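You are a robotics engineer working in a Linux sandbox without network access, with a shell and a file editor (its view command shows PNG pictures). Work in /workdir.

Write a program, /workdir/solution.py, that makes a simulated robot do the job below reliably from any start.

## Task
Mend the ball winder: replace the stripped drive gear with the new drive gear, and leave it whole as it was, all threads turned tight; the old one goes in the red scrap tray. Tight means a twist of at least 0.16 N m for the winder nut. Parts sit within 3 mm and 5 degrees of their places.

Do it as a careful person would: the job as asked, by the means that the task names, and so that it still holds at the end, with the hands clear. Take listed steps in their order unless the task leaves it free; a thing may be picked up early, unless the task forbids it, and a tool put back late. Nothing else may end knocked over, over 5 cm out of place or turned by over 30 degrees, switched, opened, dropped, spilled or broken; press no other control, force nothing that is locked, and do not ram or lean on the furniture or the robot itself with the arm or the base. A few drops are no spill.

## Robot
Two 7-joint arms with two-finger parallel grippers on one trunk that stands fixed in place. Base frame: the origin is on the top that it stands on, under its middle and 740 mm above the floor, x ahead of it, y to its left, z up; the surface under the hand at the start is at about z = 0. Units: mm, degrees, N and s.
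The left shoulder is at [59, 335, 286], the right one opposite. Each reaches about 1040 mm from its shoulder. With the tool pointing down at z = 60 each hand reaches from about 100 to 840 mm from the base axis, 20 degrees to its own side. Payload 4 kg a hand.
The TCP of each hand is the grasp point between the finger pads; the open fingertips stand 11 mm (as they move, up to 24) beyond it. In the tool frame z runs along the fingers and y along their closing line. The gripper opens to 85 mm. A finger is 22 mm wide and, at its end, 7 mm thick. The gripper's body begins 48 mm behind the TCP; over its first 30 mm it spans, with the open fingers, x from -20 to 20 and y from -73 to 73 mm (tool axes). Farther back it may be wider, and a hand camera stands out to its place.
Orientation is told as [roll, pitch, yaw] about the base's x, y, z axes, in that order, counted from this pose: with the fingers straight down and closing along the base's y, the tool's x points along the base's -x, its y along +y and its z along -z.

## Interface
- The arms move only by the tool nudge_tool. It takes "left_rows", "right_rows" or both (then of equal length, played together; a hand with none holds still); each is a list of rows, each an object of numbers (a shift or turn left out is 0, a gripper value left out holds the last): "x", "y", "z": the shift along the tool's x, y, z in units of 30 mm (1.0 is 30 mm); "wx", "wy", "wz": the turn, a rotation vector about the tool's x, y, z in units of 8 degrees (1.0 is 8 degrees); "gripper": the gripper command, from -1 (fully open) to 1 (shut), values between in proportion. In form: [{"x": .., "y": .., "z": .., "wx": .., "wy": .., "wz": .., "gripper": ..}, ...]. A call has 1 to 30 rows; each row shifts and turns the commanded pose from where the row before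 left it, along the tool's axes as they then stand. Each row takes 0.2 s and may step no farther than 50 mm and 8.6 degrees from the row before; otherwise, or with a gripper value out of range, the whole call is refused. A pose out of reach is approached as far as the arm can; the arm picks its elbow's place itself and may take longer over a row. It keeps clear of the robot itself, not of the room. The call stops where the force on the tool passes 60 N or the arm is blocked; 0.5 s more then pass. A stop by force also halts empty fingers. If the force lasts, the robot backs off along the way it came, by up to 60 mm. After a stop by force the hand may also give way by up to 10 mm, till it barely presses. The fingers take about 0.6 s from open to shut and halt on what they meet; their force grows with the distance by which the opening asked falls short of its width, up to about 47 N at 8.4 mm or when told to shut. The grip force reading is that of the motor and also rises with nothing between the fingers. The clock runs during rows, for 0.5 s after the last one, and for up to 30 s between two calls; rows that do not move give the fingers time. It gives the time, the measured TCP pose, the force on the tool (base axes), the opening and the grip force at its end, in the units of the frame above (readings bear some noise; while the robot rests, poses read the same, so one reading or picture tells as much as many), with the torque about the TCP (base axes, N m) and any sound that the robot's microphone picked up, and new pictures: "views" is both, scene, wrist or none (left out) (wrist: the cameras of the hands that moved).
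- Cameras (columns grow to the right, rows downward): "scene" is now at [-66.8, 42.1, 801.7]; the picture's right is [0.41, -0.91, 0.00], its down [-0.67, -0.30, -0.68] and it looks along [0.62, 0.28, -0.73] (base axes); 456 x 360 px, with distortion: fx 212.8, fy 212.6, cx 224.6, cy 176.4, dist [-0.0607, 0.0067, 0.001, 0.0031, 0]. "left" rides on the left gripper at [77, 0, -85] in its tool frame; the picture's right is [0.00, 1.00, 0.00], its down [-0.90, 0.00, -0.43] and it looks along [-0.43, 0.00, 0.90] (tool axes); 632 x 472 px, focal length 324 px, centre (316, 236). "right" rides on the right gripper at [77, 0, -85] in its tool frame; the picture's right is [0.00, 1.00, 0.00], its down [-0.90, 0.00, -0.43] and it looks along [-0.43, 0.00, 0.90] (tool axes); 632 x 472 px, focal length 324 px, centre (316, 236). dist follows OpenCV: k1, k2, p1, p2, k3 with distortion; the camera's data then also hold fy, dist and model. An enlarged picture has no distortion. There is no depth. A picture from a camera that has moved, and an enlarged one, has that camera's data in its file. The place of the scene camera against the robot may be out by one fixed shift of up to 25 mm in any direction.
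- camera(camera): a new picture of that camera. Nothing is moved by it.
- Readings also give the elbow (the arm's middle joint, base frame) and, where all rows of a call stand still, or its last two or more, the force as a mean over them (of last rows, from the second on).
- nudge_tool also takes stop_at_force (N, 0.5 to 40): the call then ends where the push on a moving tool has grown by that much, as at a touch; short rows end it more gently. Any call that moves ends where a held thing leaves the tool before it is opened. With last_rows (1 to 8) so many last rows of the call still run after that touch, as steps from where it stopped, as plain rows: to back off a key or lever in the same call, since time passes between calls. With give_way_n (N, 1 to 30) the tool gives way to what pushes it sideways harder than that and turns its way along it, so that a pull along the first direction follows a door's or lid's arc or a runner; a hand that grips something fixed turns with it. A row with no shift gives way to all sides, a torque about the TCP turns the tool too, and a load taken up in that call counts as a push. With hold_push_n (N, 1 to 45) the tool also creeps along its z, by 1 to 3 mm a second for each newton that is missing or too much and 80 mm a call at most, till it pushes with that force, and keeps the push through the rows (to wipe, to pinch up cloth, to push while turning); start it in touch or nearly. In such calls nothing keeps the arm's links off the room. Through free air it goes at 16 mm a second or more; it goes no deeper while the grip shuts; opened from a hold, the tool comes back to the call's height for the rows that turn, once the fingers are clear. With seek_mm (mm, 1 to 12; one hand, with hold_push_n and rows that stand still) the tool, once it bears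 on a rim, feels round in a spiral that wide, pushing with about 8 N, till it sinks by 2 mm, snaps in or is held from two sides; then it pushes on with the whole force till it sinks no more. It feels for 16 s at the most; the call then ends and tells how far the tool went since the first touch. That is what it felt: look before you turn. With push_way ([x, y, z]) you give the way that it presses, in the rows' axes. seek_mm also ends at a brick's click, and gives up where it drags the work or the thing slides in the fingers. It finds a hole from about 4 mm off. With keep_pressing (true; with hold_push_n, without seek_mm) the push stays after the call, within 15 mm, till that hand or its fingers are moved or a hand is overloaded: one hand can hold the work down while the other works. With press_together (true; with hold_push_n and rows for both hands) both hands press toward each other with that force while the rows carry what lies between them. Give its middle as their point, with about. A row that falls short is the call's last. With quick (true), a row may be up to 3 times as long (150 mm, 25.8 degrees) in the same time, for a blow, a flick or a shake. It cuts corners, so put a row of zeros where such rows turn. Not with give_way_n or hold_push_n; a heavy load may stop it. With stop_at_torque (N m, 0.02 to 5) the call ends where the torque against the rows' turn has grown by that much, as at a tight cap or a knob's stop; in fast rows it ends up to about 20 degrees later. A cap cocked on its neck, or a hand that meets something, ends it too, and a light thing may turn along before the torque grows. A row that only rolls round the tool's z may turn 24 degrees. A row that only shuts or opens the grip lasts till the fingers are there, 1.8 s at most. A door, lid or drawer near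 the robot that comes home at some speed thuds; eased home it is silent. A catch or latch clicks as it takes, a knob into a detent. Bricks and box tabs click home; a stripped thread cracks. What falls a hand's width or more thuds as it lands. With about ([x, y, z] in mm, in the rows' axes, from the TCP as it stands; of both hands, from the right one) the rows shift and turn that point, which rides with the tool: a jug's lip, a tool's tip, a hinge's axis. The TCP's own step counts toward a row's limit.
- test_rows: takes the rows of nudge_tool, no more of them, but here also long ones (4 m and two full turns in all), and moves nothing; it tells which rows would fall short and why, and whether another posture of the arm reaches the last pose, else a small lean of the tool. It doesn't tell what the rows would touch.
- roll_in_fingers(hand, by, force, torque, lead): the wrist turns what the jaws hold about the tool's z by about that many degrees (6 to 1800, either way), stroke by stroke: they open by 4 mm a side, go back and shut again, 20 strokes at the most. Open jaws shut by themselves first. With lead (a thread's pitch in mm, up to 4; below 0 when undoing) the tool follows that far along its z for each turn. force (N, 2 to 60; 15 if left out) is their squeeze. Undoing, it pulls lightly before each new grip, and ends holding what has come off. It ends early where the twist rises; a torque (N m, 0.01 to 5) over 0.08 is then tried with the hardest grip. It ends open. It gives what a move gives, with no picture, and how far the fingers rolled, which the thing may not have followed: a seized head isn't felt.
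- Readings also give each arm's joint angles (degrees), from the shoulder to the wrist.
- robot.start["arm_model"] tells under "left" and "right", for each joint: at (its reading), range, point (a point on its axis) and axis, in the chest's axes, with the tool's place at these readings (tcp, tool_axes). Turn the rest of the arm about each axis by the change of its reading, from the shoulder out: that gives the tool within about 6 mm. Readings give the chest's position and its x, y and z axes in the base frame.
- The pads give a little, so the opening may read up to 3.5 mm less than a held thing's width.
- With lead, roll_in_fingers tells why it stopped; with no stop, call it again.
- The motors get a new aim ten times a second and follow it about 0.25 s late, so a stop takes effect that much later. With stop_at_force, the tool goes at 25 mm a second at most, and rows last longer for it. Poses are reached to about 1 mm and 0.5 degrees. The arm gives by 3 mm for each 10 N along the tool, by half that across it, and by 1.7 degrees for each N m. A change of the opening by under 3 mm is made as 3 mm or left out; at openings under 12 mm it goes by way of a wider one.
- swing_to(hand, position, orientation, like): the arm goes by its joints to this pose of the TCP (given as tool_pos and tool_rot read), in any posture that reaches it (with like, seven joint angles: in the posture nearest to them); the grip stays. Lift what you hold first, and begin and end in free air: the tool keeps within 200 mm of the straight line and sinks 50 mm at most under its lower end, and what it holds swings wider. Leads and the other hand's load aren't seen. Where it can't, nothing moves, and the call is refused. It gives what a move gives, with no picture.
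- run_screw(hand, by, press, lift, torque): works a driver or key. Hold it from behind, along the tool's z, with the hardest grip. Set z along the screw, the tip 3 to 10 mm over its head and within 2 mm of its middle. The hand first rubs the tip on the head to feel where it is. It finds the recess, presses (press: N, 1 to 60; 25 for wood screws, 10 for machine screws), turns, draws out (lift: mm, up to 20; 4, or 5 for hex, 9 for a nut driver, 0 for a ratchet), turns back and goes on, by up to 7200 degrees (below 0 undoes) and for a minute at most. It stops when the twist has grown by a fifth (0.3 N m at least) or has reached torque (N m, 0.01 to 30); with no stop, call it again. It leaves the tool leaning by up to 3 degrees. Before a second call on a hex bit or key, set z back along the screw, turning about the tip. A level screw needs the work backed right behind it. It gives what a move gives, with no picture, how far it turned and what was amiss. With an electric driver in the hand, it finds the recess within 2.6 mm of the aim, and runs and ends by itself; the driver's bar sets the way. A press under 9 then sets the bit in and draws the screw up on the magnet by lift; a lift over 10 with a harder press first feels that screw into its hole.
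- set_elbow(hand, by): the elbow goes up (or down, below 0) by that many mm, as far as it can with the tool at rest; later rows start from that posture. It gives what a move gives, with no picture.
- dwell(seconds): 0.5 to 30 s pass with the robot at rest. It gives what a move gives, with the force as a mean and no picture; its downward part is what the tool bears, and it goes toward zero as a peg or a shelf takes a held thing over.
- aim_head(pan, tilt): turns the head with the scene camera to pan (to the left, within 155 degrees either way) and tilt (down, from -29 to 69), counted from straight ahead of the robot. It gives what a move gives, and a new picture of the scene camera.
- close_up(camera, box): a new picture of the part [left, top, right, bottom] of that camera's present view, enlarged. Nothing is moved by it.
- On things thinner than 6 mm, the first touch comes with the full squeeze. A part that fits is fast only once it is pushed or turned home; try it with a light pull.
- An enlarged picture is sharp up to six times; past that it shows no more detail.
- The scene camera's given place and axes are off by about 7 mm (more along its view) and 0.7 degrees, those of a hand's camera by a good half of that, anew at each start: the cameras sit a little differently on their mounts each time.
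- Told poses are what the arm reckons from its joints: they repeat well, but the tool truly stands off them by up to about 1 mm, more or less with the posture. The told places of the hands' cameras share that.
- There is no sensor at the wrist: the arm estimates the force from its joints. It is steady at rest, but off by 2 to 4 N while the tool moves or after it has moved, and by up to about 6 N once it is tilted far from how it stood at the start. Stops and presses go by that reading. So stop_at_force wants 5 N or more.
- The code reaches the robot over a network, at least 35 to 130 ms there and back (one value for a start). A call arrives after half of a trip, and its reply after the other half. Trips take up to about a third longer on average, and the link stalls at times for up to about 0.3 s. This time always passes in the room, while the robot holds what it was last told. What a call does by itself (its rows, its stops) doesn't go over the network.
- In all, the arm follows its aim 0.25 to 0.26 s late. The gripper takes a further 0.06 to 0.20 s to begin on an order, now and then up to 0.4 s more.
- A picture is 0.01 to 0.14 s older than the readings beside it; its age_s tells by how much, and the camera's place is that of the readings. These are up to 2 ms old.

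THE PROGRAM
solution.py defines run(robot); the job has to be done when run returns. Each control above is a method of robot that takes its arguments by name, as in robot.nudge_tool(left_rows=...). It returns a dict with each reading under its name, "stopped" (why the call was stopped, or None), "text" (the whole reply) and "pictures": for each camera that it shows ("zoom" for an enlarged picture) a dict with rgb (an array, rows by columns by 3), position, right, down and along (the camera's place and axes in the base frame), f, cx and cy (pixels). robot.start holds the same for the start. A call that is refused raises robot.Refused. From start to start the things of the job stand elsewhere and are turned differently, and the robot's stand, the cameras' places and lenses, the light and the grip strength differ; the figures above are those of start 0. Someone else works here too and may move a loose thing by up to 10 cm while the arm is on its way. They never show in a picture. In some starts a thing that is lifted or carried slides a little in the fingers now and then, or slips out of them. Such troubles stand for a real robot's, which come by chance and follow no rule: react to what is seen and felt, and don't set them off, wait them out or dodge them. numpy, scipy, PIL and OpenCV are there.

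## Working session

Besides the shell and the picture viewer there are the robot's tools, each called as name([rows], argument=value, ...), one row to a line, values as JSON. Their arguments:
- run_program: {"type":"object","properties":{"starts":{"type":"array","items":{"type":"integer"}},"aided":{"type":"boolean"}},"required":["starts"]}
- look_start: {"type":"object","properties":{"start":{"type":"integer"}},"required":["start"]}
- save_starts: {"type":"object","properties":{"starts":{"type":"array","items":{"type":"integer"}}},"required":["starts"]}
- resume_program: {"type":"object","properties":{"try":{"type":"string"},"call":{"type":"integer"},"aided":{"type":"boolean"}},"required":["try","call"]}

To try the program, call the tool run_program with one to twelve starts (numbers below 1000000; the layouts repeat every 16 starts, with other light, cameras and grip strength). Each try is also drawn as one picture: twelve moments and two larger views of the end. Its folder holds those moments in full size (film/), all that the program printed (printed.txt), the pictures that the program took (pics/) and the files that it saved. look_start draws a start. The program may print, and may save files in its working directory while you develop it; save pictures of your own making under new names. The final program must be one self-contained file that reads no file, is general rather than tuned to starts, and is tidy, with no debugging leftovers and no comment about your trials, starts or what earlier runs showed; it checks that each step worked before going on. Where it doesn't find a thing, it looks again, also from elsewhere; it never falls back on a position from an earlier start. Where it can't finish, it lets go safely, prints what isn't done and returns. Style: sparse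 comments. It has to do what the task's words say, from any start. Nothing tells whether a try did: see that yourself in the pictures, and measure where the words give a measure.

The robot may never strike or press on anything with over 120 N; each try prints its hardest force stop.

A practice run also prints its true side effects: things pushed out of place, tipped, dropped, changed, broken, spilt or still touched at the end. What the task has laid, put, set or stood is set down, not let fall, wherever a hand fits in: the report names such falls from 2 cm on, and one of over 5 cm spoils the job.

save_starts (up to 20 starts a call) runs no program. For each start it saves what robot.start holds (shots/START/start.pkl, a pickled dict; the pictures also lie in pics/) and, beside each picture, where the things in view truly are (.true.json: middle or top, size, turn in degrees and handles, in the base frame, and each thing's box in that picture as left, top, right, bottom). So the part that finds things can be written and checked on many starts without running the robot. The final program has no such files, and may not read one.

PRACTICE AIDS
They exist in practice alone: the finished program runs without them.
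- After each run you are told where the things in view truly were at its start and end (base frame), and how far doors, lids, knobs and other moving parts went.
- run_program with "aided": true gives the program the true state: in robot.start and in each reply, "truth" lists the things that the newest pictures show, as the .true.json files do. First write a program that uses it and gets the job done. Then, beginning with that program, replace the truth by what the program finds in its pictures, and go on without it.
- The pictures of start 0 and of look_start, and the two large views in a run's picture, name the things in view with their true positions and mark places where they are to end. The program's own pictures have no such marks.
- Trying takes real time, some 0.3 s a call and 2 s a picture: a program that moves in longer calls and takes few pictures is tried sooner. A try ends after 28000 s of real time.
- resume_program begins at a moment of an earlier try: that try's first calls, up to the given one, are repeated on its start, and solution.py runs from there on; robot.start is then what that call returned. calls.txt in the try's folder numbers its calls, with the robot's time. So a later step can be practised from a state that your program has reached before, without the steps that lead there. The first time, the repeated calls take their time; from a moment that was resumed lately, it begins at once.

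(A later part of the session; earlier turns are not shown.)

```bash
cd /workdir; ls; cat base.py; ls runs; ls runs/*/ | head -150
```

```text
base.py
mont.py
ortho.py
pics
runs
shots
solution.py
start0
tab.py
import numpy as np, cv2, pickle, time
from scipy.spatial.transform import Rotation as Rot
np.set_printoptions(precision=2,suppress=True,linewidth=200)
R0=np.diag([-1.,1,-1])
def rot_of(rpy): return Rot.from_euler('xyz',rpy,degrees=True).as_matrix()@R0
def rpy_of(R): return Rot.from_matrix(R@R0.T).as_euler('xyz',degrees=True)
def Rz(a): return Rot.from_euler('z',a,degrees=True).as_matrix()
def Ry(a): return Rot.from_euler('y',a,degrees=True).as_matrix()
def Rx(a): return Rot.from_euler('x',a,degrees=True).as_matrix()
def O(yaw,pitch=0,roll=0): return rot_of([roll,pitch,yaw])
WC=np.array([693.0,452.55,0]); WR=Rz(45)
def W(u,v,z): return WC+WR@np.array([u,v,z],float)
def unW(p): return WR.T@(np.array(p)-WC)
UP=np.array([0,0,1.])
class Arm:
    def __init__(s,robot):
        s.r=robot; s.last=robot.start; s.sync(); s.quiet=False
    def sync(s): s.cp,s.cR=s.p,s.R
    @property
    def p(s): return np.array(s.last['left_tool_pos'])
    @property
    def R(s): return rot_of(s.last['left_tool_rot'])
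    def rows(s,p,R,step=40,turn=8):
        p0,Ra=s.cp,s.cR
        rv=Rot.from_matrix(Ra.T@R).as_rotvec(degrees=True)
        d=np.array(p,float)-p0
        n=max(1,int(np.ceil(max(np.linalg.norm(d)/step,np.linalg.norm(rv)/turn))))
        out=[]
        for i in range(n):
            Ri=Ra@Rot.from_rotvec(rv*i/n,degrees=True).as_matrix()
            t=Ri.T@d/n/30; w=rv/n/8
            out.append(dict(x=t[0],y=t[1],z=t[2],wx=w[0],wy=w[1],wz=w[2]))
        return [{k:float(v) for k,v in r.items()} for r in out]
    def go(s,p,R=None,step=40,turn=8,tag='',**kw):
        R=s.cR if R is None else R
        rows=s.rows(p,R,step,turn)
        s.cp,s.cR=np.array(p,float),R
        for i in range(0,len(rows),30):
            s.last=s.r.nudge_tool(left_rows=rows[i:i+30],**kw)
            if s.last['stopped']: s.sync(); break
        if not s.quiet: s.say(tag+' go %s'%np.round(unW(p),1))
        return s.last
    def settle(s,p,R=None,n=3):
        R=s.cR if R is None else R
        q=s.quiet; s.quiet=True
        for i in range(n):
            e=np.array(p)-s.p; dR=R@s.R.T
            if np.linalg.norm(e)<0.3 and Rot.from_matrix(dR).magnitude()<0.004: break
            s.go(s.cp+e,dR@s.cR)
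        s.quiet=q
        s.say('settled %d'%i)
    def say(s,tag):
        l=s.last
        print(tag,'| t',l['time'],'w',unW(s.p).round(1),l['left_tool_rot'],'F',l['left_ft_force'],'T',l['left_ft_torque'],'g',l['left_grip_width'],l['left_grip_force'],l['stopped'] or '',l.get('sound',''))
    def joints(s): print('   J',s.last['left_joint angles'],'E',s.last['left_elbow'])
    def grip(s,w):
        g=float(np.clip(1-2*w/85,-1,1))
        s.last=s.r.nudge_tool(left_rows=[{'gripper':g}]); s.say('grip %s'%w); return s.last
    def pic(s,name,cam='left',box=None):
        r=s.r.camera(camera=cam) if box is None else s.r.close_up(camera=cam,box=box)
        pc=r['pictures'][cam if box is None else 'zoom']
        cv2.imwrite(name+'.png',pc['rgb'][:,:,::-1])
        pickle.dump(dict(pc,tool_p=s.p,tool_R=s.R,truth=r.get('truth'),width=s.last['left_grip_width']),open(name+'.pkl','wb'))
        s.tr=r.get('truth')
        return pc
    def truth(s,*names):
        t=s.tr['things'] if isinstance(s.tr,dict) else s.tr
        for x in t or []:
            if any(n in x['name'] for n in names) and 'centre' in x: print('   TRUE',x['name'],unW(x['centre']).round(1),'yaw',x['yaw'],'tilt',x['tilt'],x['foot_top_z'])
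def proj(pc,P):
    d=np.asarray(P,float)-pc['position']; z=d@pc['along']
    return np.stack([pc['cx']+pc['f']*(d@pc['right'])/z,pc['cy']+pc['f']*(d@pc['down'])/z],-1)
def zoom_at(a,name,pc,P,k=4):
    u,v=proj(pc,P); w,h=316/k,236/k
    u=np.clip(u,w,632-w); v=np.clip(v,h,472-h)
    return a.pic(name,box=[float(u-w),float(v-h),float(u+w),float(v+h)])
def short(r): print('   >>',' / '.join(l for l in r['text'].split('\n') if not l.startswith(('right','chest','head','left_','time'))))
def gcmd(w): return float(np.clip(1-2*w/85,-1,1))
def carry(a,g,dst,zdrop,zup,w,name):
    d=dst-g; d[2]=0
    a.go(g+UP*zup)
    a.go(g+d+UP*zup)
    a.go(g+d-UP*(zdrop-7),step=20)
    a.go(g+d-UP*(zdrop+5),step=1,stop_at_force=6)
    a.grip(w); a.pic(name); a.truth(name)
    a.go(a.cp+UP*60); a.pic(name+'_up')
    a.go(a.cp+UP*70)
def lower(a,p,R,z0,step=1,f=7):
    a.go(p+UP*z0,R,step=10)
    a.go(p-UP*4,R,step=step,stop_at_force=f)
def press(a,p,R,name,z0,chunks,f=12):
    a.go(p+UP*z0,R,step=10); a.pic(name+'_hov'); a.truth(name)
    for z in chunks:
        a.go(p+UP*z,R,step=1.2,stop_at_force=f)
        if a.last['stopped']: break
    a.pic(name+'_in'); a.truth(name,'base')
002_start1
003_start0
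004_start0
005_start0
006_start0
007_start0
008_start0
009_start0
010_start0
011_start0
012_start0
013_start0
014_start0
015_start0
runs/002_start1/:
pics

runs/003_start0/:
calls.txt
film
film.png
pics
printed.txt
scene0.pkl
scene0.png
solution.py
v0.pkl
v0.png
v1.pkl
v1.png
v1z.pkl
v1z.png
v2.pkl
v2.png
v2z.pkl
v2z.png
v3.pkl
v3.png
v3z.pkl
v3z.png

runs/004_start0/:
c00.pkl
c00.png
c01.pkl
c01.png
c02.pkl
c02.png
c03.pkl
c03.png
c10.pkl
c10.png
c11.pkl
c11.png
c12.pkl
c12.png
c13.pkl
c13.png
calls.txt
film
film.png
pics
printed.txt
r_c00.png
r_c01.png
r_c02.png
r_c03.png
r_c10.png
r_c11.png
r_c12.png
r_c13.png
r_s0.png
r_s1.png
r_s2.png
r_s3.png
r_t0.png
r_t1.png
r_t2.png
r_u0.png
r_u1.png
r_v2.png
s0.pkl
s0.png
s1.pkl
s1.png
s2.pkl
s2.png
s3.pkl
s3.png
solution.py
t0.pkl
t0.png
t1.pkl
t1.png
t2.pkl
t2.png
u0.pkl
u0.png
u1.pkl
u1.png
v2.pkl
v2.png

runs/005_start0/:
b0.pkl
b0.png
b1.pkl
b1.png
b2.pkl
b2.png
b3_10.pkl
b3_10.png
b3_55.pkl
b3_55.png
b4.pkl
b4.png
b5.pkl
b5.png
calls.txt
film
film.png
n0.pkl
n0.png
n1.pkl
n1.png
n2.pkl
n2.png
pics
printed.txt
solution.py

runs/006_start0/:
calls.txt
film
film.png
pics
printed.txt
r0.pkl
r0.png
r1.pkl
r1.png
r2.pkl
r2.png
r3.pkl
r3.png
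r4.pkl
r4.png
solution.py

runs/007_start0/:
calls.txt
film
film.png
pics
printed.txt
r0.pkl
r0.png
r1.pkl
r1.png
r10.pkl
r10.png
r11.pkl
r11.png
r2.pkl
```

```bash
cd /workdir; cat solution.py; cat ortho.py mont.py tab.py; cat shots/0/pics/*left*.true.json | head -150; ls shots/0 shots/0/pics
```

```text
exec(open('/workdir/base.py').read())
def run(robot):
    a=Arm(robot)
    a.go(a.cp+UP*90); a.grip(65)
    R=O(-166,25)
    c=W(39.9,150.2,0)
    g=c+UP*68-R[:,2]*8
    a.go(g+UP*130,R); a.pic('b0')
    a.go(g+UP*60,R); pc=a.pic('b1'); zoom_at(a,'b1z',pc,c+UP*86,4)
    a.go(g,step=15); a.grip(0); pc=a.pic('b2'); zoom_at(a,'b2z',pc,c+UP*86,3); a.truth('bobbin')
    a.go(g+UP*105,step=20)
    for du,dv,yaw in ((0,0,9),(2.0,0,0),(0,1.3,4)):
        Q=Rz(yaw); t=W(69.7+du,dv,54)+Q@(g-c)
        a.go(t+UP*50,Q@R,step=20); a.joints()
        press(a,t,Q@R,'bobbin',42,(15,-3),f=10)
        a.go(t+UP*50,step=5)
    a.go(t+UP*4,step=2,stop_at_force=15)
    a.grip(65); a.go(a.cp+UP*45-a.cR[:,2]*30); pc=a.pic('b3'); a.truth('bobbin')
import sys; exec(open('/workdir/base.py').read())
def ortho(f,z,u0,u1,v0,v1,res,grid=50):
    pc=pickle.load(open(f,'rb'))
    us=np.arange(u0,u1,res); vs=np.arange(v1,v0,-res)
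    U,V=np.meshgrid(us,vs); P=np.stack([U,V,0*U+z],-1)@WR.T+WC
    q=proj(pc,P).astype(np.float32)-0.5
    im=cv2.remap(pc['rgb'],q[...,0],q[...,1],cv2.INTER_CUBIC)[:,:,::-1].copy()
    for u in np.arange(np.ceil(u0/grid)*grid,u1,grid):
        x=int(round((u-u0)/res)); cv2.line(im,(x,0),(x,8),(0,255,255),1); cv2.putText(im,'%g'%u,(x+2,18),0,.35,(0,255,255))
    for v in np.arange(np.ceil(v0/grid)*grid,v1,grid):
        y=int(round((v1-v)/res)); cv2.line(im,(0,y),(8,y),(0,255,255),1); cv2.putText(im,'%g'%v,(10,y+3),0,.35,(0,255,255))
    return im
import sys
from PIL import Image, ImageDraw
out=sys.argv[1]; cols=int(sys.argv[2]); fs=sys.argv[3:]
ims=[Image.open(f).convert('RGB') for f in fs]
w=max(i.width for i in ims); h=max(i.height for i in ims)
rows=(len(ims)+cols-1)//cols
M=Image.new('RGB',(w*cols,h*rows))
for k,(i,f) in enumerate(zip(ims,fs)):
    ImageDraw.Draw(i).text((3,3),'/'.join(f.split('/')[-2:]),fill=(255,255,0))
    M.paste(i,((k%cols)*w,(k//cols)*h))
M.save(out); print(M.size,[i.size for i in ims])
import json,pickle,sys
for s in range(16):
    d=pickle.load(open(f'shots/{s}/start.pkl','rb'))
    print('==',s,d['left_tool_pos'],d['right_tool_pos'],d['head pan, tilt'],d['chest position'], d['left_tool_rot'],d['right_tool_rot'])
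    seen={}
    for c in ['left','right','scene']:
        for t in json.load(open(f'shots/{s}/pics/000_{c}.true.json'))['things']:
            seen[t['name']]=t
    for n in sorted(seen):
        t=seen[n]
        print('   ',n,t.get('centre',t.get('top')),t['size'],t.get('yaw'),t.get('tilt'),t.get('foot_top_z'),{k:v for k,v in t.items() if k not in('name','centre','top','size','yaw','tilt','foot_top_z','box')})
{"time_s": 0.0, "things": [{"name": "new drive gear", "centre": [892.0, 602.0, 34.0], "size": [150.0, 150.0, 46.0], "yaw": 140.0, "tilt": 0, "foot_top_z": [11.0, 57.0], "box": [345, 386, 418, 439]}, {"name": "winder bridge", "centre": [693.0, 453.0, 57.0], "size": [276.0, 42.0, 12.0], "yaw": -135.0, "tilt": 0, "foot_top_z": [51.0, 63.0], "box": [230, 301, 368, 407]}, {"name": "winder crank", "centre": [656.0, 415.0, 88.0], "size": [76.0, 30.0, 46.0], "yaw": -135.0, "tilt": 2, "foot_top_z": [63.0, 112.0], "box": [255, 326, 304, 362]}, {"name": "winder bobbin", "centre": [742.0, 502.0, 103.0], "size": [72.0, 72.0, 75.0], "yaw": -135.0, "tilt": 0, "foot_top_z": [65.0, 140.0], "box": [312, 369, 355, 432]}, {"name": "winder nut", "centre": [672.0, 431.0, 86.0], "size": [28.0, 28.0, 15.0], "yaw": -135.0, "tilt": 0, "foot_top_z": [78.0, 93.0], "box": [280, 354, 298, 373]}, {"name": "stripped drive gear", "centre": [672.0, 431.0, 54.0], "size": [150.0, 150.0, 46.0], "yaw": -135.0, "tilt": 0, "foot_top_z": [31.0, 77.0], "box": [245, 300, 337, 374]}, {"name": "red scrap tray", "top": [488.0, 247.0, 15.0], "size": [180.0, 180.0], "yaw": 45.0}, {"name": "scrap tray", "centre": [488.0, 247.0, 22.0], "size": [190.0, 190.0, 22.0], "yaw": -135.0, "tilt": 0, "foot_top_z": [11.0, 33.0], "box": [71, 147, 253, 300]}]}shots/0:
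pics
start.pkl

shots/0/pics:
000_left.json
000_left.png
000_left.true.json
000_right.json
000_right.png
000_right.true.json
000_scene.json
000_scene.png
000_scene.true.json
```

```bash
cd /workdir; for r in 003 004 005 009 010 011 012 013 014 015; do echo $r: $(ls runs/${r}_start0/*.pkl | xargs -n1 basename | sed 's/.pkl//' | tr '\n' ' '); done; python3 mont.py /tmp/m.png 2 runs/003_start0/v1.png runs/003_start0/v2.png runs/003_start0/v1z.png runs/003_start0/v2z.png
```

```text
003: scene0 v0 v1 v1z v2 v2z v3 v3z
004: c00 c01 c02 c03 c10 c11 c12 c13 s0 s1 s2 s3 t0 t1 t2 u0 u1 v2
005: b0 b1 b2 b3_10 b3_55 b4 b5 n0 n1 n2
009: bridge bridge_up c0 c1 crank crank_up e0 e1 e1y e1z e2 e3 e3x e3y e3z g0 g0z g1 g2 g3 n1 nut nut_up r0 r1 s1 s10 s4 s7 stripped stripped_up
010: h0 h1 h1z h2 h3 h3z h4 h5 h6 h7 h8 h9 h9z
011: bridge_0 bridge_1 bridge_2 bridge_hov bridge_in h10 h11 h11z h9 h9z
012: crank_0 crank_1 crank_2 crank_hov crank_in nut_0 nut_1 nut_2 nut_hov nut_in s0 s1 s2 s3 s4 s5
013: a b c
014: t
015: b0 b1 b1z b2 b2z b3 bobbin_hov bobbin_in
(1264, 944) [(632, 472), (632, 472), (632, 472), (632, 472)]
```

View /tmp/m.png

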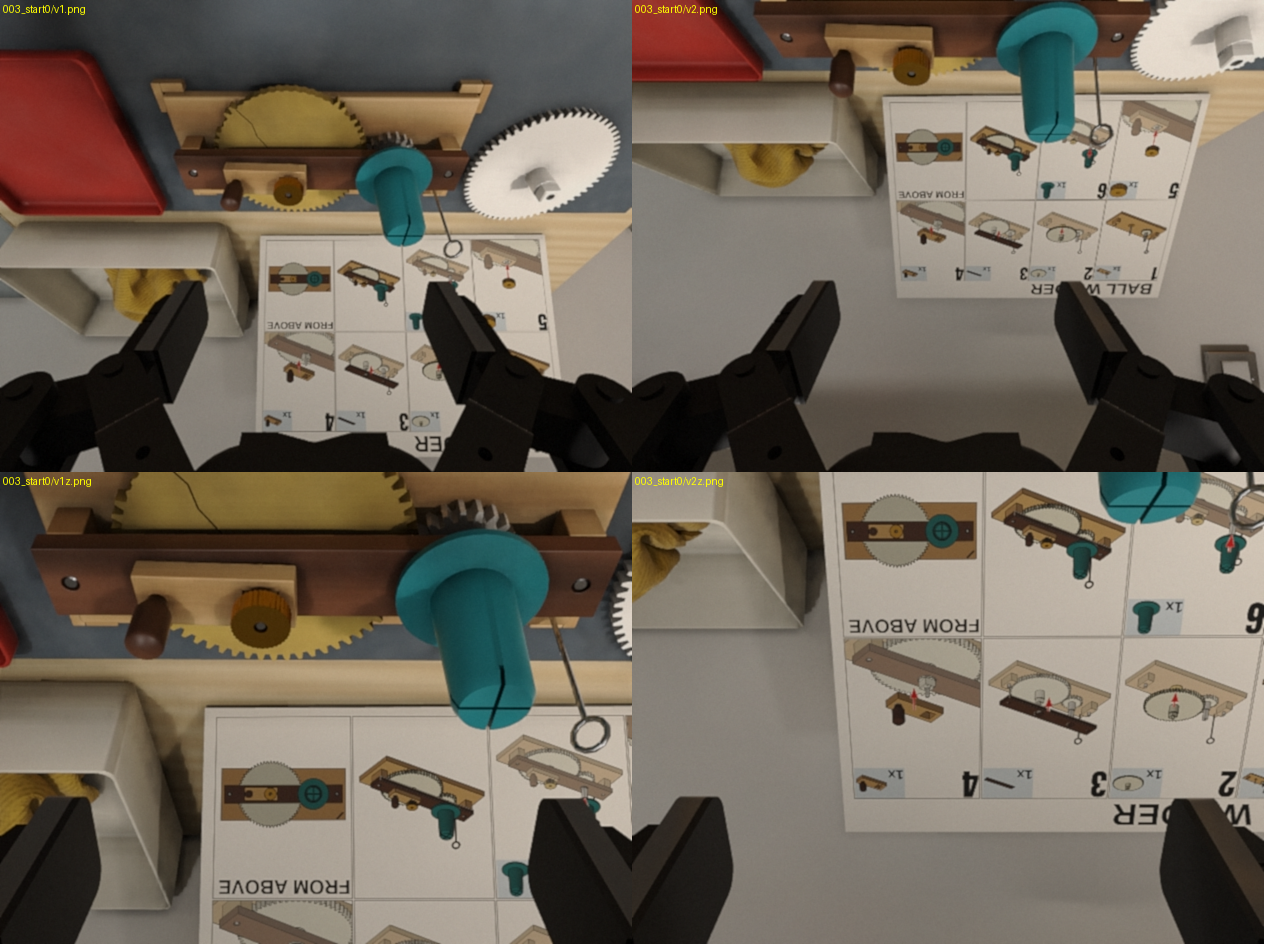

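```bash
cd /workdir/runs; python3 ../mont.py /tmp/m.png 3 009_start0/{e0,e1,e1z,e2,e3,e3z,g0,g0z,g1}.png; python3 ../mont.py /tmp/m2.png 3 010_start0/{h0,h1,h1z,h2,h3,h3z,h4,h5,h9}.png;  python3 ../mont.py /tmp/m3.png 3 011_start0/{h11,bridge_0,bridge_1,bridge_hov}.png 012_start0/{crank_0,crank_1,crank_hov,nut_1,nut_hov}.png
```

```text
(1896, 1416) [(632, 472), (632, 472), (632, 472), (632, 472), (632, 472), (632, 472), (632, 472), (632, 472), (632, 472)]
(1896, 1416) [(632, 472), (632, 472), (632, 472), (632, 472), (632, 472), (632, 472), (632, 472), (632, 472), (632, 472)]
(1896, 1416) [(632, 472), (632, 472), (632, 472), (632, 472), (632, 472), (632, 472), (632, 472), (632, 472), (632, 472)]
```

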